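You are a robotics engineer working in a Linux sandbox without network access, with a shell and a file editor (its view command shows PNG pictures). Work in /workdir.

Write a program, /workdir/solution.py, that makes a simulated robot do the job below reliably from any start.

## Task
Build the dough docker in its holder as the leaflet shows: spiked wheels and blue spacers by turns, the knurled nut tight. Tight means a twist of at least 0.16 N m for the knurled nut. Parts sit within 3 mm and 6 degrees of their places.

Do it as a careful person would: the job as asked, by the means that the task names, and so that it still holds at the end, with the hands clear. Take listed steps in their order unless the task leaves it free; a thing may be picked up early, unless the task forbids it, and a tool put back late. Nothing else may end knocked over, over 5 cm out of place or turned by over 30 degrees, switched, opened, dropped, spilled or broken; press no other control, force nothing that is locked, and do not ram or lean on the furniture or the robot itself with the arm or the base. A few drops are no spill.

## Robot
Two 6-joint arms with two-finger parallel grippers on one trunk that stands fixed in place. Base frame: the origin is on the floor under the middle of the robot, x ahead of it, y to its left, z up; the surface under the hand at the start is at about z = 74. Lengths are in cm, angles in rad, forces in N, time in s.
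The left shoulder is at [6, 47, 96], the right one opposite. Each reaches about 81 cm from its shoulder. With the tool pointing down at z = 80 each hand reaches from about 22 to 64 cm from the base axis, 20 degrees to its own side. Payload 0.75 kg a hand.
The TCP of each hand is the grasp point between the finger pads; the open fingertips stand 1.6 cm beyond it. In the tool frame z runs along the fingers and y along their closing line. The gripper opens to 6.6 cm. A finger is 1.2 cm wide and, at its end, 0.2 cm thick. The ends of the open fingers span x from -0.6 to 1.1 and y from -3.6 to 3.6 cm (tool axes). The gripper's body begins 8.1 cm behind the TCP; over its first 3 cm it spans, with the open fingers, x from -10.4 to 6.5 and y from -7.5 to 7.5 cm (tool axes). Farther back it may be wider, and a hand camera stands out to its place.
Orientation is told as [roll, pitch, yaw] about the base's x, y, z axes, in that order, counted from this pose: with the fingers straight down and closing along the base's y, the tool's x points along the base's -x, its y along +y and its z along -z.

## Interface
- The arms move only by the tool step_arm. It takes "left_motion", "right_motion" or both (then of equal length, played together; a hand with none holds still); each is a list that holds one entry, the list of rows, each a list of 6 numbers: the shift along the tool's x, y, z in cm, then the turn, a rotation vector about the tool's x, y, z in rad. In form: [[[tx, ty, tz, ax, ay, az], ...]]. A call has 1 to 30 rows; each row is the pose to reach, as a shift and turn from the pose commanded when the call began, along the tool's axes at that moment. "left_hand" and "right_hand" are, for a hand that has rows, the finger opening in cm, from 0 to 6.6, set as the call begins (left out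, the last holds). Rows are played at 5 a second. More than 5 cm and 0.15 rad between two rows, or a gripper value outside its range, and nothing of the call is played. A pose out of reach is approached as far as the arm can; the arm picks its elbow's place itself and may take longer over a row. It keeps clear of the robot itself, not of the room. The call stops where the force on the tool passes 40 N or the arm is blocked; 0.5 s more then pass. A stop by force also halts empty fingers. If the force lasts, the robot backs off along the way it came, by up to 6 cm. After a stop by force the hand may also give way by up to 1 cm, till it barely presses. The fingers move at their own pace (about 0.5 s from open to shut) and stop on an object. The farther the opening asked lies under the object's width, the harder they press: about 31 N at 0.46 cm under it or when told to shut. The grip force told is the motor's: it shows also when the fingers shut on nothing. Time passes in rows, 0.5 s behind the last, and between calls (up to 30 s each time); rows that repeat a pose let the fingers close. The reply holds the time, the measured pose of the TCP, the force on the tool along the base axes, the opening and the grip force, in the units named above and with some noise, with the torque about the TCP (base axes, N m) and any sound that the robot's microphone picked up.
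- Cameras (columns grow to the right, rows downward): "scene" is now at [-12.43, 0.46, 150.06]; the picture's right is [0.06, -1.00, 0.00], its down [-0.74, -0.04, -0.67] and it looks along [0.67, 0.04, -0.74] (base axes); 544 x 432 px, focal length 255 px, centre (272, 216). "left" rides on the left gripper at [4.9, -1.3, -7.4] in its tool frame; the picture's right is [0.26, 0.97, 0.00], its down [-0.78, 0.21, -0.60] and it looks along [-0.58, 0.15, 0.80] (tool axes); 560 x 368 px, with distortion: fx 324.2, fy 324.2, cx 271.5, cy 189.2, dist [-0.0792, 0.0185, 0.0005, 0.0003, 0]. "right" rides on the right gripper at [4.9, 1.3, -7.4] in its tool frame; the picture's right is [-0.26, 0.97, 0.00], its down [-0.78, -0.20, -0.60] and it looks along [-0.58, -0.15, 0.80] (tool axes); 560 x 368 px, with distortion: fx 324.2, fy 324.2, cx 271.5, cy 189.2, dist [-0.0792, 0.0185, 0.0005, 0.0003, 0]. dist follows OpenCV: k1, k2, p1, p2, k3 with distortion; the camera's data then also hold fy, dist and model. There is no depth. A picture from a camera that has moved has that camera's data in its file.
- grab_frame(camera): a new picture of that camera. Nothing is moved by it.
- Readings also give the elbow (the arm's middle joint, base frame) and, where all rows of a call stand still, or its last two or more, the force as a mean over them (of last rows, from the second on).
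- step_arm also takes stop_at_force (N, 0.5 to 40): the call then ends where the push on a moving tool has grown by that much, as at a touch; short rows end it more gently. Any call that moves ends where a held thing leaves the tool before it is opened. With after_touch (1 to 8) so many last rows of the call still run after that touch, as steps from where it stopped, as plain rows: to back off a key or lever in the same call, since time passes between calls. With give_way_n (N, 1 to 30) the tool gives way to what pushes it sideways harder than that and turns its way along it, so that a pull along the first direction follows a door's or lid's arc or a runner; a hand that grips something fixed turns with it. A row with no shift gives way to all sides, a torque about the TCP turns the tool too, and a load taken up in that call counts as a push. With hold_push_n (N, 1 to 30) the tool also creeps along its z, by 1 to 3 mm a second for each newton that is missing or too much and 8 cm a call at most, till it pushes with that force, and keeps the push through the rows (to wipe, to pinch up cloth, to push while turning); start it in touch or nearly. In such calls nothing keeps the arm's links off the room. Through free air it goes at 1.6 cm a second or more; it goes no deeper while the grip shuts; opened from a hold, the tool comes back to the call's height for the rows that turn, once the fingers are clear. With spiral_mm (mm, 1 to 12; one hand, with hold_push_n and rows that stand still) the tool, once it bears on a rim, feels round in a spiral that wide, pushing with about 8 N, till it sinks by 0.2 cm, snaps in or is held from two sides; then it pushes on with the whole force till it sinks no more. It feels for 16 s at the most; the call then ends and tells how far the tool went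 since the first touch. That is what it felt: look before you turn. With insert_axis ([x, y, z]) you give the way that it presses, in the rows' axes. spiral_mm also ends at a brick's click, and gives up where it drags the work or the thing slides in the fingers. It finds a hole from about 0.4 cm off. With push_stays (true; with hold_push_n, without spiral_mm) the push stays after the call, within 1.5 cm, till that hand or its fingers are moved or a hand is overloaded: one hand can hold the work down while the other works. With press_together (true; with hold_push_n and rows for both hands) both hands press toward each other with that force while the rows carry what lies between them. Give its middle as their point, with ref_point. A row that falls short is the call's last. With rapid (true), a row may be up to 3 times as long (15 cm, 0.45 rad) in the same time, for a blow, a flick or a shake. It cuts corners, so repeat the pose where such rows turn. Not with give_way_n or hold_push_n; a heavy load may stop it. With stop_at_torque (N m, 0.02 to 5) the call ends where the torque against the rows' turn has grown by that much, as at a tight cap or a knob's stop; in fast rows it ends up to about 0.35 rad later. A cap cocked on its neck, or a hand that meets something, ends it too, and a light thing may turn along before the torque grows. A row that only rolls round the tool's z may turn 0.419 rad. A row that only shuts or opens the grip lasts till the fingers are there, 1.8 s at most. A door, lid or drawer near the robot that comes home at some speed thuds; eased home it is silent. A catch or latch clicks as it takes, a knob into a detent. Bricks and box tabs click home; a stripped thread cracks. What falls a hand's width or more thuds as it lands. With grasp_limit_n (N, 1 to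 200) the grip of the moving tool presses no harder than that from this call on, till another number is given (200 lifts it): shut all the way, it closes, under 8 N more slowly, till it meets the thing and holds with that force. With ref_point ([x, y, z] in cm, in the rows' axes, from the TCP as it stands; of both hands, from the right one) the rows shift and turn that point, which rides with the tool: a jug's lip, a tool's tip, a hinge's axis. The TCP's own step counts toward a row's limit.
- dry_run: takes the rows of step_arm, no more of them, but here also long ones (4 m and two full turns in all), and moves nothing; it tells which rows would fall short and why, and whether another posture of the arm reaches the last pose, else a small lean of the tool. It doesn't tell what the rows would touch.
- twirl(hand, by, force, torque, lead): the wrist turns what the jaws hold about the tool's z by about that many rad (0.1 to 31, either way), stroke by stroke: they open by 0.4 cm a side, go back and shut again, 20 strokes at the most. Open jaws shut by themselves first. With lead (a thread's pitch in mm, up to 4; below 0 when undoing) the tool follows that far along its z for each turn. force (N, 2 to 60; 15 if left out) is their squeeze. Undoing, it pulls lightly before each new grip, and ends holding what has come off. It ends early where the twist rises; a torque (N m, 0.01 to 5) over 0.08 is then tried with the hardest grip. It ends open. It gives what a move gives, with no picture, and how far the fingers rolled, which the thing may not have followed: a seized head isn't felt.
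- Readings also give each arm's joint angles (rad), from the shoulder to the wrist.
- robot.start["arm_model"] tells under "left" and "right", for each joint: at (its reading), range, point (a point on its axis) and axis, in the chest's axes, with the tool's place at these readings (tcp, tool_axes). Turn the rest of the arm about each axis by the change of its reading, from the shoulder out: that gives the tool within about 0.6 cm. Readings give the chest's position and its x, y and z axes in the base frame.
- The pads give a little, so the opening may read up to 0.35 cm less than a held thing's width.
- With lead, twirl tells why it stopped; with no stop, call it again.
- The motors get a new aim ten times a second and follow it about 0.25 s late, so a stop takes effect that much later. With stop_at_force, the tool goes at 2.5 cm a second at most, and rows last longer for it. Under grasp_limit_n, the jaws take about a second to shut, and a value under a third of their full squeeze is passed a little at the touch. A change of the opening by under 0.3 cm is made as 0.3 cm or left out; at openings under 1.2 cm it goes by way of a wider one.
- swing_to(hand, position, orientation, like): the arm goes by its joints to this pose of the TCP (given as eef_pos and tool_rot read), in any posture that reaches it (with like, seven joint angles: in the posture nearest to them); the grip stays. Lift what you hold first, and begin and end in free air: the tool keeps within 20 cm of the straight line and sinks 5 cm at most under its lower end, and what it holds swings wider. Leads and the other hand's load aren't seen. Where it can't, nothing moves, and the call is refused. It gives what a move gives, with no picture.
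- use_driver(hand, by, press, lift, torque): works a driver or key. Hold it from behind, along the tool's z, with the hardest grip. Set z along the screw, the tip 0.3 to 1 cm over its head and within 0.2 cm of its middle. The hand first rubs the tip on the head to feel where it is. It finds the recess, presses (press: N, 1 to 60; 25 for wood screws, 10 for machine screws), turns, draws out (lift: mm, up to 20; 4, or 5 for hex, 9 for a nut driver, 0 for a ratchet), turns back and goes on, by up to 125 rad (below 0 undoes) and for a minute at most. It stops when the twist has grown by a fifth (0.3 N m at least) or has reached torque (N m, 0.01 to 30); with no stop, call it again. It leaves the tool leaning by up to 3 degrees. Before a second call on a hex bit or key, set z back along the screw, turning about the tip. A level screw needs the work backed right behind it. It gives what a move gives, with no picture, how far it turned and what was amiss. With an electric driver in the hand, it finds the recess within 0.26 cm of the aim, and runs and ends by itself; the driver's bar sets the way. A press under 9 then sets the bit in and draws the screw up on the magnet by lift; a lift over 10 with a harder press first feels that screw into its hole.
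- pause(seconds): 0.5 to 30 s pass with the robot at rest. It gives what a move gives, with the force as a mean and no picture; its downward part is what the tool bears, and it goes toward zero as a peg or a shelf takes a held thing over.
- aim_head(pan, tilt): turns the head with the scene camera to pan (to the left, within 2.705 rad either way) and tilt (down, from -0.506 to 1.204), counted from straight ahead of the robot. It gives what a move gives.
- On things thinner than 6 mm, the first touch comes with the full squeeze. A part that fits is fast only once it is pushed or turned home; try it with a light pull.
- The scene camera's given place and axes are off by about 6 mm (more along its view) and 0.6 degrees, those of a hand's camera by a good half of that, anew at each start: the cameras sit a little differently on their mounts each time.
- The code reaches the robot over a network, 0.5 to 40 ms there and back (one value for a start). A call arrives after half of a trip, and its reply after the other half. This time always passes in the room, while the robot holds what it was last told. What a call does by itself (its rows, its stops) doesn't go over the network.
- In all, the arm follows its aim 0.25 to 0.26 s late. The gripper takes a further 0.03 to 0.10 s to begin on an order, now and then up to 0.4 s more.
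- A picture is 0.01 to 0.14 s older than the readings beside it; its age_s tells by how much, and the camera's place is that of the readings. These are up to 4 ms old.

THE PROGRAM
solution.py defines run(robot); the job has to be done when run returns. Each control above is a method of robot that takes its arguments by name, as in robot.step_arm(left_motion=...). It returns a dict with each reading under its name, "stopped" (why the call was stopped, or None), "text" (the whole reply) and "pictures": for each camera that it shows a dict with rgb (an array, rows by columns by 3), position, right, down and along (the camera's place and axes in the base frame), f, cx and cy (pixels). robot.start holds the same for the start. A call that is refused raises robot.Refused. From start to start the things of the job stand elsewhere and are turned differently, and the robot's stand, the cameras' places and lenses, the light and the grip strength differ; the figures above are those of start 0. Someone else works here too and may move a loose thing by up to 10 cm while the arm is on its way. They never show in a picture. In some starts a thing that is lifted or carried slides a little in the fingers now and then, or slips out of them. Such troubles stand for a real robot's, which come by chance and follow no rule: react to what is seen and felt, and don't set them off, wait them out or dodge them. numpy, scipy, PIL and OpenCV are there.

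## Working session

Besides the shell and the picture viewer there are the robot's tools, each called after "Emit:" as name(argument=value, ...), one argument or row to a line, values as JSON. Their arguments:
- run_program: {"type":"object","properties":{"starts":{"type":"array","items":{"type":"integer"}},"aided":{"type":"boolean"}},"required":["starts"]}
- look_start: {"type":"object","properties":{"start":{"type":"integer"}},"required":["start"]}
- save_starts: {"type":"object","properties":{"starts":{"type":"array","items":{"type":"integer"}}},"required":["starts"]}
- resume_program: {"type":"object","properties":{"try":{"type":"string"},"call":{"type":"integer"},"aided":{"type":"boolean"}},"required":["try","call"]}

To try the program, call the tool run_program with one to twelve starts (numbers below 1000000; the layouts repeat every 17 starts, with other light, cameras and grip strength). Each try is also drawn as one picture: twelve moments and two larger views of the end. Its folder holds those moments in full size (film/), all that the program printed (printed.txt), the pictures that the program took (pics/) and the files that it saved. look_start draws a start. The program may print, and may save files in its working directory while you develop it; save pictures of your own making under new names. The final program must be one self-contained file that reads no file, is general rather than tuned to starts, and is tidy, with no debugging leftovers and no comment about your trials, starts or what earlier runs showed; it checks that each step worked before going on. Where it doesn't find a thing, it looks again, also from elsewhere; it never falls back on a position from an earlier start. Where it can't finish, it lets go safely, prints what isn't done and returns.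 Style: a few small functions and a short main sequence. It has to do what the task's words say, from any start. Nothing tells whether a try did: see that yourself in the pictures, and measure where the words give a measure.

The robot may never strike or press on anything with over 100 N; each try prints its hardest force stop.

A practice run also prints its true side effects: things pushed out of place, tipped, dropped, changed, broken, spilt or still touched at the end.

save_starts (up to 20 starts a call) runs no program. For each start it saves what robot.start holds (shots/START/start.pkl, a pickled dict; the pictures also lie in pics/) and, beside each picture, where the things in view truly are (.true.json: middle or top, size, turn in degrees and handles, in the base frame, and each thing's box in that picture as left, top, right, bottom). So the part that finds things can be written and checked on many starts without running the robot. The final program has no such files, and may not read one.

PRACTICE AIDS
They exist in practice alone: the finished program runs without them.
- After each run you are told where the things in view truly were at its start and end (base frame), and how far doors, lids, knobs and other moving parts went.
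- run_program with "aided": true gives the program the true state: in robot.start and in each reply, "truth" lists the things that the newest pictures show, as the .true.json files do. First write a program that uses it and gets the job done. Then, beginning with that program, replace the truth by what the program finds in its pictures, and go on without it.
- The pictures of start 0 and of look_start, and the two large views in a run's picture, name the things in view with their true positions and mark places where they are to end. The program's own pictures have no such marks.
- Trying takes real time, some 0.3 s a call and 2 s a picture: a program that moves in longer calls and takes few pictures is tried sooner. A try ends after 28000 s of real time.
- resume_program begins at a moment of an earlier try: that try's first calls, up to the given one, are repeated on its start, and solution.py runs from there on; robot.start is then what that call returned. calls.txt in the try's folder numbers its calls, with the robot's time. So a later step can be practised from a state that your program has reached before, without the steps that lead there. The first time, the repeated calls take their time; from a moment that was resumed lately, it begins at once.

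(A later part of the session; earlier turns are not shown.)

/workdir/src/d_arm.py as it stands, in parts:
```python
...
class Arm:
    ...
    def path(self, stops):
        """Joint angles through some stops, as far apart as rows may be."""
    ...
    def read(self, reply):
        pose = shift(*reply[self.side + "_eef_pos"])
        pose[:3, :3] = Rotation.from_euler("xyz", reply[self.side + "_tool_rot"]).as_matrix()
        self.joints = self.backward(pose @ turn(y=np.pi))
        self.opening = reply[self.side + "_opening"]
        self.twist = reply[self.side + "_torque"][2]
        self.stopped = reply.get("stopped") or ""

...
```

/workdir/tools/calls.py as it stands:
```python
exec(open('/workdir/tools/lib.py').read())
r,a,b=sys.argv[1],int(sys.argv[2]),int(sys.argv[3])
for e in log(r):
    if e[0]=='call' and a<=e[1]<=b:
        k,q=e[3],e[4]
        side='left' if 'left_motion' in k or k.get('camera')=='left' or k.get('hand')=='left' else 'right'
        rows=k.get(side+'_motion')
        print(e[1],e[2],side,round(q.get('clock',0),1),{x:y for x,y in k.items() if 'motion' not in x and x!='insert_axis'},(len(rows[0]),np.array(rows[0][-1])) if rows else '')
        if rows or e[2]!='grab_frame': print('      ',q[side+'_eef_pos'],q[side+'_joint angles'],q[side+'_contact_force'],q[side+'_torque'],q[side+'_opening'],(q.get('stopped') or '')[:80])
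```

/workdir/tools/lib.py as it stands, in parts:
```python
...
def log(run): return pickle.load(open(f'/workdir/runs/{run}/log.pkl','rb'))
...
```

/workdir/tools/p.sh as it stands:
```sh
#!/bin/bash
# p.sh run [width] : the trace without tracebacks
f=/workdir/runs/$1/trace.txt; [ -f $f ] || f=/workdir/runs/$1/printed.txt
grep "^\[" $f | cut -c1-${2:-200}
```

```bash
cd /workdir && tools/p.sh 038_start15 230 | sed -n 10,30p; tools/p.sh 038_start3 230 | grep -B6 -A12 slipped; tools/p.sh 038_start0 200 | tail -75
```

```text
[25 55s]   search True {'frame': 1, 'wheel': 5, 'spacer': 4, 'nut': 1}
[25 55s] == mark find the things
[25 55s]   plan_pull [-14.  12.   0.] [('spacer', array([30.85, -6.51])), ('wheel', array([43.78, 10.64]))]
[27 62s]   measure right lean 0.01 spacer [30.87 -6.54 73.74] moved 0.0 true ([30.2, -6.3, 74.5], -93.0, 0)
[30 66s]   land -0.02 [ 0.08 -0.12 -0.02] [-2.2, -2.5, 1.2]
[31 68s]   shut_on 2.0 1.87 33.3
[33 72s]   !! step_arm stopped in row 5 (right hand): the held thing left the tool; the commanded pose is now the measured one []
[34 74s] SETBACK something slipped out of the right hand @ attempt>set_frame>bring_holder>move_part>put_down>travel>follow>play
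[36 78s]   locate_holder [48.37 -8.15] -149.9 true ([46.9, -8.3, 79.4], -150.0, 0)
[38 84s]   learn_from_holder True {4: 1.0}
[38 84s]   calibrate right [47.49 -8.62] -150.2 true ([46.9, -8.3, 79.4], -150.0, 0)
[78 178s]   search True {'spacer': 4, 'nut': 1, 'wheel': 5, 'frame': 1}
[78 178s]   plan_pull [-14.  12.   0.] [('wheel', array([43.79, 10.83]))]
[81 188s]   measure left lean 0.01 wheel [43.91 10.85 74.07] moved 0.1 true ([43.2, 11.0, 74.7], -76.0, 0)
[84 192s]   land 0.06 [0.04 0.01 0.06] [-1.3, 1.8, 1.6]
[85 194s]   shut_on 5.6 5.28 33.0
[89 200s]   land -0.02 [-0.06 -0.   -0.02] [-1.8, 2.2, 2.3]
[91 204s]   put_down [41.94 18.99]
[91 204s]   plan_pull [-14.  12.   0.] []
[91 204s] pull [-7.  6.  0.] [47.49 -8.62] -150.2 true ([46.9, -8.3, 79.4], -150.0, 0)
[97 217s]   land -0.04 [-0.12  0.01 -0.04] [-4.9, -3.8, 0.4]
[154 302s]   tops_stack True 0.34 0.21 ([45.2, 7.4, 80.5], -172.0, 0)
[154 302s] == mark put on spacer 1
[156 305s]   measure left lean 0.42 wheel [45.41 37.91 73.93] moved 1.2 true ([45.2, 37.8, 74.7], 153.0, 0)
[159 309s]   land 0.0 [0.01 0.02 0.  ] [1.1, 0.0, 0.9]
[160 310s]   shut_on 5.6 5.35 21.0
[162 314s]   !! step_arm stopped in row 6 (left hand): the held thing left the tool; the commanded pose is now the measured one []
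[163 316s] SETBACK something slipped out of the left hand @ attempt>thread_part>bring_over>sight_tip>travel>follow>play
[165 320s]   locate_holder [49.2   0.97] -66.1 true ([48.2, 0.6, 79.4], -66.0, 0)
[167 323s]   learn_from_holder True {13: 0.82}
[167 323s]   calibrate left [48.61  0.66] -66.2 true ([48.2, 0.6, 79.4], -66.0, 0)
[167 323s]   search True {'spacer': 3, 'nut': 1, 'wheel': 4}
[169 328s]   measure left lean 0.45 wheel [34.27 17.52 73.88] moved 0.8 true ([34.0, 17.4, 74.7], 102.0, 0)
[172 332s]   land 0.09 [ 0.02 -0.05  0.09] [-0.1, -0.2, 1.2]
[173 333s]   shut_on 5.6 5.35 20.8
[178 340s]   find_tip [45.56  7.51 91.06] off [-0.02 -0.02 -0.14] score 0.93
[181 343s]   bring_over left 0.46 {14: 0.85} [-0.16  0.01  1.92] ([45.3, 7.1, 92.8], 180.0, 1) ([48.8, -0.8, 83.2], -66.0, 0)
[182 345s]     sink 0.06 [ 0.04 -0.02  0.06] [0.1, -1.2, 0.8] 
[183 346s]     sink 0.02 [0.13 0.02 0.02] [1.5, -0.4, 0.9] 
[184 348s]     sink 0.06 [0.15 0.02 0.06] [0.2, -0.4, 0.9] 
[292 441s]   bring_over left 0.45 {2: 0.86} [-0.21 -0.01  1.88] ([48.3, 17.9, 92.4], 104.0, 1) ([50.4, 9.3, 83.2], -76.0, 0)
[294 455s] SETBACK the nut did not go onto the tip @ attempt>seat_nut
[296 460s]   locate_holder [52.46 10.99] -76.1 true ([50.0, 10.8, 79.4], -76.0, 0)
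[298 466s]   learn_from_holder True {13: 0.71}
[298 466s]   calibrate right [50.03 10.37] -74.9 true ([50.0, 10.8, 79.4], -76.0, 0)
[298 466s]   search True {}
[303 478s]   find_tip [47.26 17.53 90.97] off [-0.82 -0.09 -0.23] score 0.77
[306 481s]   bring_over left 0.45 {2: 0.96} [-0.18 -0.01  1.81] ([47.4, 17.5, 92.6], 1.0, 1) ([50.2, 9.3, 83.2], -74.0, 4)
[308 496s] SETBACK the nut did not go onto the tip @ attempt>seat_nut
[310 500s]   locate_holder [52.45 10.98] -76.0 true ([50.0, 10.8, 79.4], -76.0, 0)
[312 507s]   learn_from_holder False {13: 0.47}
[314 512s]   learn_from_holder False {13: 0.7}
[316 515s]   locate_holder [52.51 10.98] -76.0 true ([50.0, 10.8, 79.4], -76.0, 0)
[318 521s]   learn_from_holder True {13: 0.94}
[318 521s]   calibrate right [50.17 10.68] -76.8 true ([50.0, 10.8, 79.4], -76.0, 0)
[321 531s]   land -0.0 [ 0.17  0.18 -0.  ] [-2.8, 0.6, 0.2]
[323 534s]   put_down [36.18 43.18]
[323 534s]   search True {'nut': 1}
[325 536s]   measure left lean -0.01 nut [36.73 43.14 74.03] moved 0.6 true ([36.5, 43.2, 74.7], -106.0, 0)
[328 539s]   land 0.09 [0.15 0.02 0.09] [-0.7, 0.3, 0.2]
[329 541s]   shut_on 2.7 2.59 30.8
[334 547s]   find_tip [47.08 17.45 91.03] off [-1.38 -0.53 -0.17] score 0.73
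[337 551s]   bring_over left -0.01 {2: 0.79} [ 0.4  -0.01  1.97] ([47.0, 17.7, 92.4], -140.0, 0) ([50.2, 9.3, 83.2], -73.0, 5)
[340 571s] == mark put on the nut
[342 576s]   sight_nut {2: 1.0} [47.64 17.63 90.52] ([47.5, 17.9, 91.3], -150.0, 3) ([50.3, 9.3, 83.2], -74.0, 3)
[344 578s]   roll True -0.01 [47.98 17.88 92.37] [5.2, -2.4, -0.3]
[345 578s]   sight_nut {2: 0.86} [47.56 17.69 90.39] ([47.5, 17.9, 91.3], -150.0, 3) ([50.3, 9.3, 83.2], -74.0, 3)
[348 582s]   shut_on 2.7 2.63 23.5
[349 586s]   roll True 0.04 [47.74 17.66 92.39] [0.9, 1.0, 3.8]
[351 591s]   roll True -0.02 [47.45 17.48 92.11] [-1.1, 1.0, 0.7]
[352 591s]   sight_nut {2: 0.87} [47.71 17.69 90.34] ([47.7, 17.9, 91.2], -122.0, 2) ([50.3, 9.3, 83.2], -75.0, 2)
[356 595s]   shut_on 2.7 2.59 23.2
[357 599s]   roll True 0.07 [47.99 17.78 92.7 ] [2.5, -1.3, -1.0]
[359 604s]   roll True -0.01 [48.01 17.71 92.9 ] [1.2, -2.0, -0.9]
[360 604s]   sight_nut {2: 0.95} [48.29 17.86 90.26] ([48.2, 18.1, 91.0], -93.0, 0) ([50.3, 9.4, 83.2], -76.0, 0)
[363 608s]   shut_on 2.7 2.55 24.6
[364 612s]   roll True 0.1 [48.82 17.96 92.26] [-0.7, -0.1, -0.5]
[366 617s]   roll True -0.06 [48.87 18.02 92.26] [2.0, -2.7, 0.7]
[367 617s]   sight_nut {2: 0.97} [48.34 17.9  90.14] ([48.2, 18.1, 90.9], -62.0, 0) ([50.3, 9.4, 83.2], -76.0, 0)
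[370 620s]   shut_on 2.7 2.55 23.7
[371 624s]   roll True 0.03 [48.13 17.86 92.31] [3.6, -2.9, 0.4]
[373 629s]   roll True 0.03 [48.18 17.75 92.54] [3.1, -0.4, 0.2]
[374 629s]   sight_nut {2: 0.96} [48.31 17.84 90.03] ([48.2, 18.0, 90.8], -32.0, 0) ([50.3, 9.3, 83.2], -76.0, 0)
[376 632s]   shut_on 2.7 2.55 24.6
[377 635s]   roll True 0.08 [48.56 17.9  92.18] [-2.4, 1.6, 0.6]
[379 640s]   roll True -0.02 [48.71 17.82 92.26] [1.7, -0.2, 0.1]
[380 640s]   sight_nut {2: 0.93} [48.37 17.89 89.9 ] ([48.3, 18.1, 90.7], -2.0, 0) ([50.3, 9.4, 83.2], -77.0, 0)
[384 645s]   shut_on 2.7 2.55 23.7
[385 648s]   roll True 0.02 [48.38 17.86 92.03] [2.2, -2.8, -1.7]
[387 653s]   roll True -0.03 [48.26 17.86 92.09] [-1.3, 1.4, 0.1]
[388 653s]   sight_nut {2: 0.94} [48.28 17.85 89.74] ([48.2, 18.0, 90.6], 28.0, 0) ([50.3, 9.3, 83.2], -76.0, 0)
[391 657s]   shut_on 2.7 2.55 23.6
[392 660s]   !! step_arm stopped in row 10 (left hand): the torque grew by the amount asked; the commanded pose is now the measured one []
[392 660s]   roll False -0.25 [48.51 18.57 91.74] [-1.5, 2.2, 2.1]
[394 662s]   roll True -0.03 [48.5  18.25 91.72] [-2.9, 1.9, 0.4]
[395 662s]   sight_nut {2: 0.73} [49.3  18.09 89.52] ([49.1, 18.2, 90.5], -136.0, 4) ([50.5, 9.4, 83.2], -78.0, 4)
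[399 668s]   shut_on 2.7 2.59 24.0
[423 690s]   twist_home False 0.05500000000000001 [0.24, 0.24, 0.26, 0.21, 0.19, 0.19, 0.13, 0.16, 0.1, 0.07, 0.05, 0.03, 0.11, 0.13, 0.17, 0.2, 0.16, 0.26, 0.24, 0.2, 0.22, 0.08, 0.01, 0.02]
[425 694s]   roll True -0.04 [49.25 18.2  91.29] [1.9, -1.0, 0.6]
[426 694s]   sight_nut {2: 0.74} [49.81 18.08 89.82] ([49.6, 18.3, 90.5], -137.0, 6) ([50.6, 9.4, 83.2], -79.0, 6)
[429 698s]   shut_on 2.7 2.59 24.4
[430 700s]   !! step_arm stopped in row 4 (left hand): the held thing left the tool; the commanded pose is now the measured one []
[430 700s]   roll False 0.0 [49.23 16.7  91.91] [-1.7, -1.3, -0.9]
[432 703s]   roll True 0.05 [49.25 16.72 91.92] [-1.0, 0.5, -0.6]
[433 703s]   sight_nut {2: 0.61} [50.04 18.25 89.31] ([49.7, 18.3, 90.5], -137.0, 6) ([50.6, 9.4, 83.2], -79.0, 6)
[436 707s]   shut_on 2.7 2.55 23.2
[456 726s]   twist_home True 0.05500000000000001 [-0.07, 0.26, 0.24, 0.24, 0.22, 0.22, 0.23, 0.18, 0.11, 0.15, 0.17, 0.1, 0.11, 0.11, 0.06, 0.08, 0.16, 0.16, 0.26, 0.23, 0.32]
[458 729s]   roll True 0.0 [50.   18.14 91.51] [1.7, -1.5, 0.4]
[459 729s]   sight_nut {2: 0.72} [49.89 18.08 89.78] ([49.7, 18.3, 90.5], -137.0, 6) ([50.6, 9.4, 83.2], -79.0, 6)
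[461 732s]   shut_on 2.7 2.63 23.7
[464 737s]   roll True 0.01 [47.85 17.79 91.72] [3.4, -1.8, 0.0]
[465 737s]   sight_nut {2: 0.91} [48.25 17.84 89.73] ([48.2, 18.0, 90.5], -134.0, 0) ([50.3, 9.4, 83.2], -76.0, 0)
[465 737s]   straighten [48.3  17.86 89.31] ([48.2, 18.0, 90.5], -134.0, 0) ([50.3, 9.4, 83.2], -76.0, 0)
[467 740s] == mark tighten the nut
[468 745s] end; real 2094 cpu 56
```

```bash
cd /workdir && cat > tools/t23.py <<'EOF'
exec(open('/workdir/tools/lib.py').read())
for r in sorted(glob.glob('/workdir/runs/'+sys.argv[1]+'*')):
    r=os.path.basename(r); out=[]; marks=sorted(int(f.split('_')[-1][:-4]) for f in glob.glob(f'/workdir/runs/{r}/cp_*.bin'))
    for e in log(r):
        if e[0]=='look':
            T=[t for t in e[8] if 'frame' in t['name']]
            if T and T[0]['tilt']<30 and T[0]['centre'][2]<84: out.append(str(T[0]['tilt']))
        if e[0]=='call' and e[1] in marks: out.append('|')
    print(r,''.join(out))
EOF
python3 tools/t23.py 038; python3 tools/calls.py 038_start0 391 412 | cut -c1-200
```

```text
038_start0 |||10|0000|0000|0000|0000|0000|0000|2222|0000|0000|0000444555555|3320000046660|
038_start10 |||00|0000|0000|0000|0000000|0000|0000|0000|0000|0000|000000000000|00
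038_start12 |||00|0000|0000|1111|0000|0000|0000|0000|00000000|0000|00000000000|110000000312111|
038_start13 |||00|0000|0000|0000|0000|0000|0000|0000|0000000000000
038_start14 |||10|0000000|1111|1111000|0000|0000|0000|0000000|0000000|0000|0000|06
038_start15 |||00|0000|0000|0000|0000|0000|0000|0000|000000000000000000000000000000000000000000000000000000000000000000000000000000000000000000000000000000
038_start3 |||10|0000|0000|000000|0000|0000|0000|0000|0000|0000|0000|00000011010|
038_start4 |||10|0000|0000|0000|0000|00000000000000|0000|0000|00000|0000|00001115555000|00
038_start5 |||10|0000|0000|0000|0000|0000|0000|2222|4444|5555|5555555|66555566656988
038_start6 |||10|0000|0000|0000|0000|0000|0000|0000|0000000|0000|0000|0000000000|
038_start8 |||10|0000|0000|000000000|000000|0000|000000|0000000|0000|0000000|0000000
038_start9 |||||||
391 step_arm left 657.2 {'left_hand': 0.0, 'grasp_limit_n': 25} (4, array([ 0.,  0., -0.,  0., -0.,  0.]))
       [48.19, 18.21, 92.04] [0.574, 0.599, 0.0, 1.155, 0.063, 1.4, 2.855] [3.6, -2.3, 0.0] [0.0, -0.02, 0.01] 2.55 
392 step_arm left 659.6 {'stop_at_torque': 0.15} (15, array([ 0.  ,  0.  , -0.  ,  0.  , -0.  , -0.56]))
       [48.35, 19.0, 91.98] [0.564, 0.595, 0.0, 1.164, 0.054, 1.407, -0.035] [-1.5, 2.2, 2.1] [0.01, 0.19, -0.25] 2.29 stopped in row 10 (left hand): the torque grew by the amount asked; the commande
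393 step_arm left 661.2 {'left_hand': 4.5} (4, array([ 0.,  0.,  0., -0.,  0., -0.]))
       [48.39, 18.72, 91.95] [0.565, 0.595, 0.0, 1.164, 0.058, 1.398, -0.021] [0.5, -0.1, 0.1] [0.08, 0.02, -0.08] 4.51 
394 step_arm left 662.5 {'left_hand': 4.5} (4, array([ 0.  ,  0.  ,  0.  , -0.  , -0.  , -1.04]))
       [48.35, 18.68, 91.96] [0.567, 0.595, 0.0, 1.162, 0.059, 1.398, 1.007] [-2.9, 1.9, 0.4] [-0.02, -0.05, -0.03] 4.51 
395 grab_frame left 0 {'camera': 'left'} 
396 step_arm left 664.0 {} (3, array([ 0.16, -2.3 , -4.38,  0.1 , -0.05,  0.01]))
       [49.26, 16.88, 95.2] [0.583, 0.576, 0.0, 1.089, 0.068, 1.401, 1.025] [0.8, 0.6, -1.9] [-0.01, -0.06, -0.04] 4.51 
397 step_arm left 665.3 {} (4, array([-0.61,  2.09,  3.4 , -0.09,  0.04, -0.  ]))
       [49.23, 17.93, 93.54] [0.567, 0.604, 0.0, 1.096, 0.065, 1.424, 1.005] [0.2, -0.9, 1.3] [0.04, -0.03, 0.02] 4.51 
398 step_arm left 666.4 {} (3, array([-0.26,  0.58,  1.62, -0.03,  0.02, -0.  ]))
       [49.06, 18.37, 91.95] [0.562, 0.62, 0.0, 1.121, 0.065, 1.41, 0.998] [0.6, -0.6, 0.9] [-0.01, 0.07, 0.03] 4.51 
399 step_arm left 668.3 {'left_hand': 0.0, 'grasp_limit_n': 25} (4, array([ 0., -0.,  0., -0.,  0.,  0.]))
       [49.0, 18.52, 91.82] [0.56, 0.625, 0.0, 1.117, 0.066, 1.419, 0.997] [-2.1, 0.7, 2.8] [0.09, -0.04, 0.06] 2.59 
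400 step_arm left 669.2 {} (2, array([ 0.  , -0.  ,  0.  , -0.  ,  0.  ,  0.03]))
       [49.17, 18.51, 91.8] [0.559, 0.625, 0.0, 1.117, 0.065, 1.412, 0.981] [1.6, -1.1, 4.1] [0.06, 0.04, 0.24] 2.59 
401 step_arm left 670.1 {} (2, array([-0.  , -0.  ,  0.  , -0.  , -0.  ,  0.02]))
       [49.19, 18.51, 91.8] [0.559, 0.625, 0.0, 1.117, 0.065, 1.41, 0.96] [1.1, -1.4, 4.1] [0.11, 0.01, 0.24] 2.59 
402 step_arm left 671.0 {} (2, array([-0.  , -0.  ,  0.  ,  0.  , -0.  ,  0.02]))
       [49.21, 18.51, 91.79] [0.559, 0.625, 0.0, 1.117, 0.066, 1.41, 0.93] [1.6, -2.0, 5.7] [0.09, 0.05, 0.26] 2.59 
403 step_arm left 672.0 {} (2, array([ 0.  ,  0.  ,  0.  , -0.  , -0.  ,  0.03]))
       [49.22, 18.52, 91.78] [0.559, 0.625, 0.0, 1.119, 0.066, 1.408, 0.908] [2.3, -2.2, 3.7] [0.09, -0.01, 0.21] 2.59 
404 step_arm left 672.9 {} (2, array([-0.  ,  0.  ,  0.  ,  0.  , -0.  ,  0.03]))
       [49.21, 18.52, 91.76] [0.559, 0.625, 0.0, 1.119, 0.066, 1.408, 0.88] [3.3, -3.2, 6.3] [0.05, 0.02, 0.19] 2.59 
405 step_arm left 673.8 {} (2, array([ 0.  ,  0.  ,  0.  , -0.  , -0.  ,  0.02]))
       [49.22, 18.53, 91.75] [0.557, 0.625, 0.0, 1.121, 0.066, 1.407, 0.855] [1.4, -1.8, 3.3] [-0.04, -0.04, 0.19] 2.59 
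406 step_arm left 674.7 {} (2, array([ 0.  , -0.  ,  0.  , -0.  , -0.  ,  0.03]))
       [49.2, 18.54, 91.76] [0.557, 0.625, 0.0, 1.121, 0.066, 1.407, 0.833] [4.3, -1.8, 5.4] [0.07, -0.02, 0.13] 2.59 
407 step_arm left 675.6 {} (2, array([-0.  ,  0.  ,  0.  ,  0.  ,  0.  ,  0.03]))
       [49.2, 18.54, 91.76] [0.557, 0.625, 0.0, 1.121, 0.066, 1.407, 0.801] [1.9, -2.4, 4.5] [0.05, -0.02, 0.16] 2.59 
408 step_arm left 676.5 {} (2, array([-0.  , -0.  ,  0.  , -0.  , -0.  ,  0.03]))
       [49.15, 18.58, 91.73] [0.557, 0.625, 0.0, 1.121, 0.066, 1.41, 0.784] [-1.3, -0.8, 1.8] [-0.08, -0.06, 0.1] 2.59 
409 step_arm left 677.4 {} (2, array([0.  , 0.  , 0.  , 0.  , 0.  , 0.02]))
       [49.13, 18.55, 91.73] [0.557, 0.625, 0.0, 1.121, 0.068, 1.41, 0.749] [-0.3, -0.8, 4.5] [-0.04, -0.08, 0.07] 2.55 
410 step_arm left 678.3 {} (2, array([ 0.  , -0.  ,  0.  , -0.  , -0.  ,  0.02]))
       [49.08, 18.53, 91.74] [0.557, 0.625, 0.0, 1.121, 0.07, 1.412, 0.723] [-1.6, 0.4, 2.2] [-0.03, -0.08, 0.05] 2.55 
411 step_arm left 679.2 {} (2, array([ 0.  ,  0.  ,  0.  ,  0.  , -0.  ,  0.03]))
       [49.2, 18.57, 91.7] [0.557, 0.623, 0.0, 1.122, 0.066, 1.405, 0.702] [2.8, -2.6, 5.8] [0.03, -0.01, 0.03] 2.55 
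412 step_arm left 680.1 {} (2, array([-0.  ,  0.  ,  0.  , -0.  ,  0.  ,  0.03]))
       [49.17, 18.57, 91.7] [0.557, 0.623, 0.0, 1.122, 0.066, 1.407, 0.681] [-0.3, -0.2, 2.5] [0.03, -0.07, 0.11] 2.55 
```

```bash
cd /workdir && tools/p.sh 038_start12 200 | grep -E "sight_nut|straighten|twist_home|False|calibrate|find_tip" | tail -32; tools/p.sh 038_start5 200 | grep -E "find_tip|bring_over|sink|tops" | tail -32
```

```text
[197 347s]   find_tip [40.6   6.37 91.07] off [-0.04  0.05 -0.13] score 0.87
[219 379s]   find_tip [40.53  6.14 91.07] off [-0.11 -0.18 -0.13] score 0.93
[241 412s]   find_tip [40.64  6.39 90.99] off [ 0.    0.07 -0.21] score 0.9
[257 441s]   calibrate right [44.   -0.54] -62.1 true ([44.1, -0.4, 79.4], -62.0, 0)
[264 463s]   calibrate right [43.95 -0.56] -62.1 true ([44.1, -0.4, 79.4], -62.0, 0)
[276 479s]   find_tip [40.52  6.02 91.05] off [ 0.09 -0.05 -0.15] score 0.81
[298 512s]   find_tip [40.52  6.27 91.03] off [ 0.09  0.21 -0.17] score 0.81
[320 542s]   find_tip [40.48  6.07 91.12] off [ 0.05  0.   -0.08] score 0.73
[329 575s]   calibrate left [44.03 -0.39] -62.0 true ([44.1, -0.4, 79.4], -62.0, 0)
[334 587s]   find_tip [40.49  6.05 91.01] off [-0.02 -0.19 -0.19] score 0.8
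[343 621s]   calibrate left [44.08 -0.43] -61.9 true ([44.1, -0.4, 79.4], -62.0, 0)
[360 652s]   find_tip [40.5   6.07 91.01] off [-0.05 -0.12 -0.19] score 0.73
[369 685s]   sight_nut {2: 1.0} [40.82  6.35 90.54] ([40.8, 6.3, 91.3], 104.0, 1) ([44.7, -1.7, 83.2], -63.0, 1)
[372 687s]   sight_nut {2: 0.85} [40.8   6.41 90.43] ([40.8, 6.3, 91.3], 104.0, 1) ([44.7, -1.7, 83.2], -63.0, 1)
[379 699s]   sight_nut {2: 0.87} [40.61  6.27 90.35] ([40.6, 6.2, 91.1], 135.0, 0) ([44.7, -1.7, 83.2], -62.0, 0)
[384 710s]   sight_nut {2: 0.83} [40.6   6.3  90.21] ([40.6, 6.2, 91.0], 166.0, 0) ([44.7, -1.7, 83.2], -62.0, 0)
[389 720s]   sight_nut {2: 0.82} [40.56  6.35 90.08] ([40.5, 6.3, 90.9], -163.0, 0) ([44.7, -1.6, 83.2], -62.0, 0)
[394 731s]   sight_nut {2: 0.84} [40.62  6.33 90.01] ([40.6, 6.2, 90.8], -131.0, 0) ([44.7, -1.7, 83.2], -62.0, 0)
[399 742s]   sight_nut {2: 0.87} [40.59  6.31 89.88] ([40.6, 6.2, 90.7], -98.0, 0) ([44.7, -1.7, 83.2], -62.0, 0)
[404 752s]   sight_nut {2: 0.85} [40.61  6.29 89.75] ([40.6, 6.2, 90.6], -63.0, 0) ([44.7, -1.7, 83.2], -62.0, 0)
[409 760s]   roll False -0.09 [40.88  6.71 92.26] [-5.0, 9.2, 6.4]
[412 763s]   sight_nut {2: 0.84} [40.57  6.26 89.7 ] ([40.5, 6.2, 90.5], 109.0, 0) ([44.8, -1.7, 83.2], -62.0, 0)
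[440 790s]   twist_home False 0.07 [0.03, 0.14, 0.13, 0.15, 0.13, 0.21, 0.24, 0.24, 0.28, 0.26, 0.24, 0.25, 0.23, 0.02, 0.04, 0.07, 0.11, 0.08, 0.12, 0.14, 0.16, 0.19, 0.21, 0.22, 0.16]
[443 794s]   sight_nut {2: 0.82} [41.33  6.55 89.74] ([41.2, 6.5, 90.5], 108.0, 3) ([44.9, -1.7, 83.2], -64.0, 3)
[447 800s]   roll False 0.03 [41.05  5.94 91.93] [-2.3, -1.8, 1.1]
[450 803s]   sight_nut {2: 0.85} [40.92  6.4  89.59] ([40.8, 6.3, 90.5], 109.0, 1) ([44.8, -1.7, 83.2], -63.0, 1)
[462 816s]   twist_home True 0.07 [0.04, 0.02, 0.03, -0.03, -0.04, 0.05, 0.09, 0.2, 0.17, 0.24, 0.31, 0.34, 0.37]
[465 819s]   sight_nut {2: 0.83} [41.03  6.56 89.73] ([41.0, 6.5, 90.5], 108.0, 2) ([44.8, -1.6, 83.2], -63.0, 2)
[470 825s]   sight_nut {2: 0.84} [40.9   6.47 89.73] ([40.9, 6.4, 90.5], 108.0, 1) ([44.8, -1.6, 83.2], -63.0, 1)
[477 832s]   sight_nut {2: 0.83} [40.88  6.46 89.69] ([40.8, 6.4, 90.5], 108.0, 1) ([44.8, -1.7, 83.2], -63.0, 1)
[485 841s]   sight_nut {2: 0.88} [40.78  6.46 89.69] ([40.7, 6.4, 90.5], 108.0, 1) ([44.7, -1.6, 83.2], -63.0, 1)
[489 847s]   straighten [40.61  6.32 89.59] ([40.5, 6.2, 90.5], 109.0, 0) ([44.7, -1.7, 83.2], -62.0, 0)
[204 372s]     sink 0.08 [0.08 0.01 0.08] [0.6, -0.2, 0.6] 
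[205 374s]     sink 0.09 [0.11 0.04 0.09] [-0.1, -0.3, 0.9] 
[206 375s]     sink 0.09 [0.08 0.05 0.09] [0.2, 0.9, 1.7] 
[210 380s]   tops_stack True 0.0 0.41 ([43.8, 9.7, 84.1], -75.0, 0)
[222 400s]   find_tip [42.85  9.68 91.07] off [ 0.    0.   -0.13] score 0.69
[225 404s]   bring_over left 0.45 {2: 0.93} [0.   0.   1.92] ([43.6, 9.8, 92.4], -37.0, 0) ([45.8, 1.0, 83.2], -76.0, 0)
[226 405s]     sink 0.38 [ 0.2  -0.1   0.38] [0.3, -1.7, 1.7] 
[227 406s]     sink 0.41 [ 0.32 -0.01  0.41] [0.2, 0.3, 0.8] 
[228 408s]     sink 0.41 [0.43 0.05 0.41] [0.5, 0.3, 1.2] 
[232 413s]   tops_stack True 0.21 0.36 ([44.1, 9.7, 85.3], -37.0, 2)
[243 428s]   find_tip [43.35  9.8  91.12] off [ 0.5   0.12 -0.08] score 0.77
[246 431s]   bring_over left 0.45 {14: 0.81} [-0.12  0.01  1.81] ([44.1, 9.8, 92.8], 104.0, 2) ([45.9, 1.0, 83.2], -77.0, 2)
[247 432s]     sink 0.13 [0.17 0.   0.13] [0.2, 0.1, 2.2] 
[248 434s]     sink 0.16 [0.21 0.01 0.16] [-0.7, -0.6, 1.4] 
[249 435s]     sink 0.09 [0.24 0.04 0.09] [0.5, 0.3, 1.3] 
[253 440s]   tops_stack True 0.0 0.41 ([44.4, 9.8, 86.5], 104.0, 4)
[264 453s]   find_tip [43.81  9.89 91.12] off [ 0.96  0.21 -0.08] score 0.86
[267 457s]   bring_over left 0.65 {2: 0.81} [-0.32 -0.01  1.82] ([44.7, 9.8, 92.3], 33.0, 0) ([46.0, 1.0, 83.2], -78.0, 4)
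[268 458s]     sink 0.04 [ 0.01 -0.11  0.04] [0.0, -0.7, 1.5] 
[269 460s]     sink -0.13 [ 0.   -0.03 -0.13] [1.4, -0.7, 0.3] 
[270 461s]     sink 0.06 [ 0.07 -0.02  0.06] [0.5, -0.9, 2.2] 
[274 465s]   tops_stack True 0.19 0.35 ([44.7, 9.9, 87.6], 33.0, 5)
[285 482s]   find_tip [44.09  9.91 91.07] off [ 1.23  0.23 -0.13] score 0.72
[288 485s]   bring_over left 0.45 {14: 0.82} [-0.01 -0.    1.84] ([44.9, 9.8, 92.6], 44.0, 0) ([46.0, 1.0, 83.2], -79.0, 5)
[289 487s]     sink -0.02 [-0.06 -0.03 -0.02] [0.7, -0.9, 0.8] 
[290 488s]     sink 0.03 [-0.04  0.04  0.03] [-0.1, -0.7, 2.0] 
[291 489s]     sink -0.23 [-0.15  0.07 -0.23] [-2.5, 3.3, 0.0] 
[295 493s]   tops_stack True 0.0 0.35 ([44.9, 9.9, 88.8], 44.0, 5)
[306 508s]   find_tip [43.38  8.84 91.58] off [ 0.53 -0.84  0.38] score 0.35
[306 508s] SETBACK the axle's tip is not where it should be @ attempt>seat_nut>bring_over>sight_tip
[315 524s]   find_tip [44.29  9.98 90.89] off [ 1.15 -0.04 -0.31] score 0.58
[318 528s]   bring_over left 0.2 {2: 0.73} [ 0.25 -0.03  1.97] ([45.0, 9.9, 91.8], -136.0, 1) ([46.0, 1.0, 83.2], -79.0, 5)
```

```bash
cd /workdir && python3 tools/calls.py 038_start15 31 34 | cut -c1-220; python3 tools/calls.py 038_start3 160 163 | cut -c1-220;  python3 tools/calls.py 038_start13 299 302 | cut -c1-220; grep -l "held thing left" runs/*/printed.txt | head -30; python3 - <<'EOF'
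exec(open('/workdir/tools/lib.py').read())
for r,n,name in (('038_start15',38,'spacer'),('038_start3',167,'wheel'),('038_start13',306,'spacer')):
    for e in log(r):
        if e[0]=='call' and n-3<=e[1]<=n+3 and e[2]=='grab_frame': print(r,e[1],[(t['centre'],t['tilt']) for t in e[4].get('truth',[]) if name in t['name'] or 'holder' in t['name']])
EOF
```

```text
31 step_arm right 68.1 {'right_hand': 0.0} (4, array([ 0.,  0.,  0.,  0., -0., -0.]))
       [30.62, -7.23, 75.41] [1.021, 0.717, 0.0, 1.553, -0.014, 0.89, 2.564] [-0.5, -1.7, 2.1] [-0.02, 0.05, 0.0] 1.87 
32 step_arm right 69.6 {} (5, array([ 0.15,  0.3 , -5.94, -0.01,  0.01,  0.  ]))
       [30.62, -7.27, 80.04] [1.021, 0.627, 0.0, 1.536, -0.016, 1.007, 2.562] [0.7, 0.0, -1.9] [0.04, -0.01, -0.01] 1.87 
33 step_arm right 72.1 {} (6, array([-13.85,   1.46,  -0.02,   0.  ,   0.  ,   0.03]))
       [33.19, -18.8, 81.97] [0.81, 0.368, 0.0, 1.929, -0.017, 0.826, 2.381] [-0.4, -0.8, -0.9] [0.09, -0.02, 0.03] 0.0 stopped in row 5 (right hand): the held thing left the tool; the commanded pose 
34 step_arm right 73.8 {'right_hand': 6.6} (4, array([ 0.,  0.,  0., -0.,  0., -0.]))
       [33.2, -18.7, 81.97] [0.81, 0.368, 0.0, 1.929, -0.016, 0.82, 2.381] [1.0, 0.6, 0.3] [-0.06, 0.02, 0.0] 6.59 
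160 step_arm left 310.4 {'left_hand': 0.0} (4, array([ 0.,  0.,  0., -0.,  0.,  0.]))
       [45.16, 37.2, 75.72] [0.463, 0.634, 0.0, 1.813, -0.583, 0.911, -0.855] [-0.4, -0.3, 2.7] [-0.08, -0.02, -0.02] 5.35 
161 step_arm left 312.0 {} (5, array([ 2.47,  0.4 , -5.21, -0.02, -0.  , -0.01]))
       [45.1, 37.25, 80.53] [0.463, 0.517, 0.0, 1.82, -0.543, 1.005, -0.923] [1.7, -1.9, -2.4] [-0.02, -0.09, -0.02] 5.35 
162 step_arm left 313.8 {} (13, array([-14.62,   1.62, -24.5 ,  -0.72,  -0.04,   1.46]))
       [45.55, 25.97, 86.72] [0.646, 0.396, 0.0, 1.74, -0.445, 0.956, -1.607] [0.7, 0.0, -1.0] [-0.01, -0.01, 0.04] 0.0 stopped in row 6 (left hand): the held thing left the tool; the commanded pose i
163 step_arm left 315.5 {'left_hand': 6.6} (4, array([-0.,  0.,  0.,  0., -0.,  0.]))
       [45.61, 25.91, 86.75] [0.646, 0.396, 0.0, 1.738, -0.445, 0.955, -1.607] [0.8, -0.2, -0.1] [-0.02, -0.01, -0.04] 6.58 
299 step_arm right 512.6 {'right_hand': 0.0} (4, array([ 0., -0., -0.,  0.,  0.,  0.]))
       [24.69, 3.9, 75.74] [1.218, 0.892, 0.0, 1.183, 0.003, 1.025, -0.824] [-2.0, -4.0, 1.4] [0.04, -0.01, -0.05] 1.77 
300 step_arm right 514.2 {} (5, array([-0.51, -0.46, -5.7 ,  0.01, -0.01, -0.  ]))
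       [24.59, 3.84, 79.8] [1.218, 0.829, 0.0, 1.155, 0.005, 1.129, -0.829] [0.6, -0.1, -1.7] [0.03, -0.02, 0.0] 1.84 
301 step_arm right 515.8 {} (9, array([  4.66,  -2.62, -15.7 ,   0.  ,   0.01,   0.51]))
       [28.2, 1.71, 99.38] [1.14, 0.527, 0.0, 1.038, 0.01, 1.41, -0.524] [-0.7, 0.8, -1.8] [0.04, -0.03, 0.03] 0.0 stopped in row 6 (right hand): the held thing left the tool; the commanded pose 
302 step_arm right 517.6 {'right_hand': 6.6} (4, array([ 0.,  0.,  0., -0.,  0.,  0.]))
       [28.16, 1.67, 99.4] [1.14, 0.527, 0.0, 1.038, 0.012, 1.414, -0.524] [-1.5, -2.2, -0.5] [0.01, -0.04, -0.03] 6.6 
runs/034_start2/printed.txt
runs/035_start11/printed.txt
runs/038_start0/printed.txt
runs/038_start12/printed.txt
runs/038_start13/printed.txt
runs/038_start15/printed.txt
runs/038_start3/printed.txt
runs/038_start4/printed.txt
runs/038_start5/printed.txt
038_start15 36 [([46.9, -8.3, 79.4], 0), ([21.6, -4.5, 74.5], 0), ([32.7, -16.1, 74.9], 90), ([26.3, -19.5, 74.5], 0)]
038_start15 38 [([46.9, -8.3, 79.4], 0), ([27.3, 6.0, 74.5], 0), ([21.6, -4.5, 74.5], 0), ([32.7, -16.1, 74.9], 90), ([26.3, -19.5, 74.5], 0)]
038_start15 41 [([46.9, -8.3, 79.4], 0), ([27.3, 6.0, 74.5], 0), ([21.6, -4.5, 74.5], 0), ([32.7, -16.1, 74.9], 90), ([26.3, -19.5, 74.5], 0)]
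038_start3 165 [([48.2, 0.6, 79.4], 0), ([36.1, 6.8, 74.7], 0), ([46.0, 30.5, 74.7], 0), ([45.2, 7.4, 80.5], 0), ([34.0, 17.4, 74.7], 0), ([41.2, 0.7, 74.5], 0), ([45.2, 7.4, 79.3], 0), ([42.1, -8.6, 74.5], 0), ([55.9, 15.8, 74.7], 0)]
038_start3 167 [([48.2, 0.6, 79.4], 0), ([36.1, 6.8, 74.7], 0), ([46.0, 30.5, 74.7], 0), ([45.2, 7.4, 80.5], 0), ([34.0, 17.4, 74.7], 0), ([41.2, 0.7, 74.5], 0), ([45.2, 7.4, 79.3], 0), ([42.1, -8.6, 74.5], 0), ([55.9, 15.8, 74.7], 0)]
038_start3 169 [([48.2, 0.6, 79.4], 0), ([36.1, 6.8, 74.7], 0), ([46.0, 30.5, 74.7], 0), ([45.2, 7.4, 80.5], 0), ([34.0, 17.4, 74.7], 0), ([41.2, 0.7, 74.5], 0), ([45.2, 7.4, 79.3], 0), ([42.1, -8.6, 74.5], 0), ([55.9, 15.8, 74.7], 0)]
038_start13 304 [([35.4, 5.5, 79.4], 0), ([27.7, 8.2, 74.9], 90), ([34.2, -2.0, 85.3], 0)]
038_start13 306 [([35.4, 5.5, 79.4], 0), ([27.7, 8.2, 74.9], 90), ([34.2, -2.0, 85.3], 0)]
038_start13 309 [([35.4, 5.5, 79.4], 0), ([34.3, -2.0, 82.9], 0), ([27.7, 8.2, 74.9], 90), ([34.2, -2.0, 85.3], 0), ([34.2, -2.0, 80.5], 0)]
```

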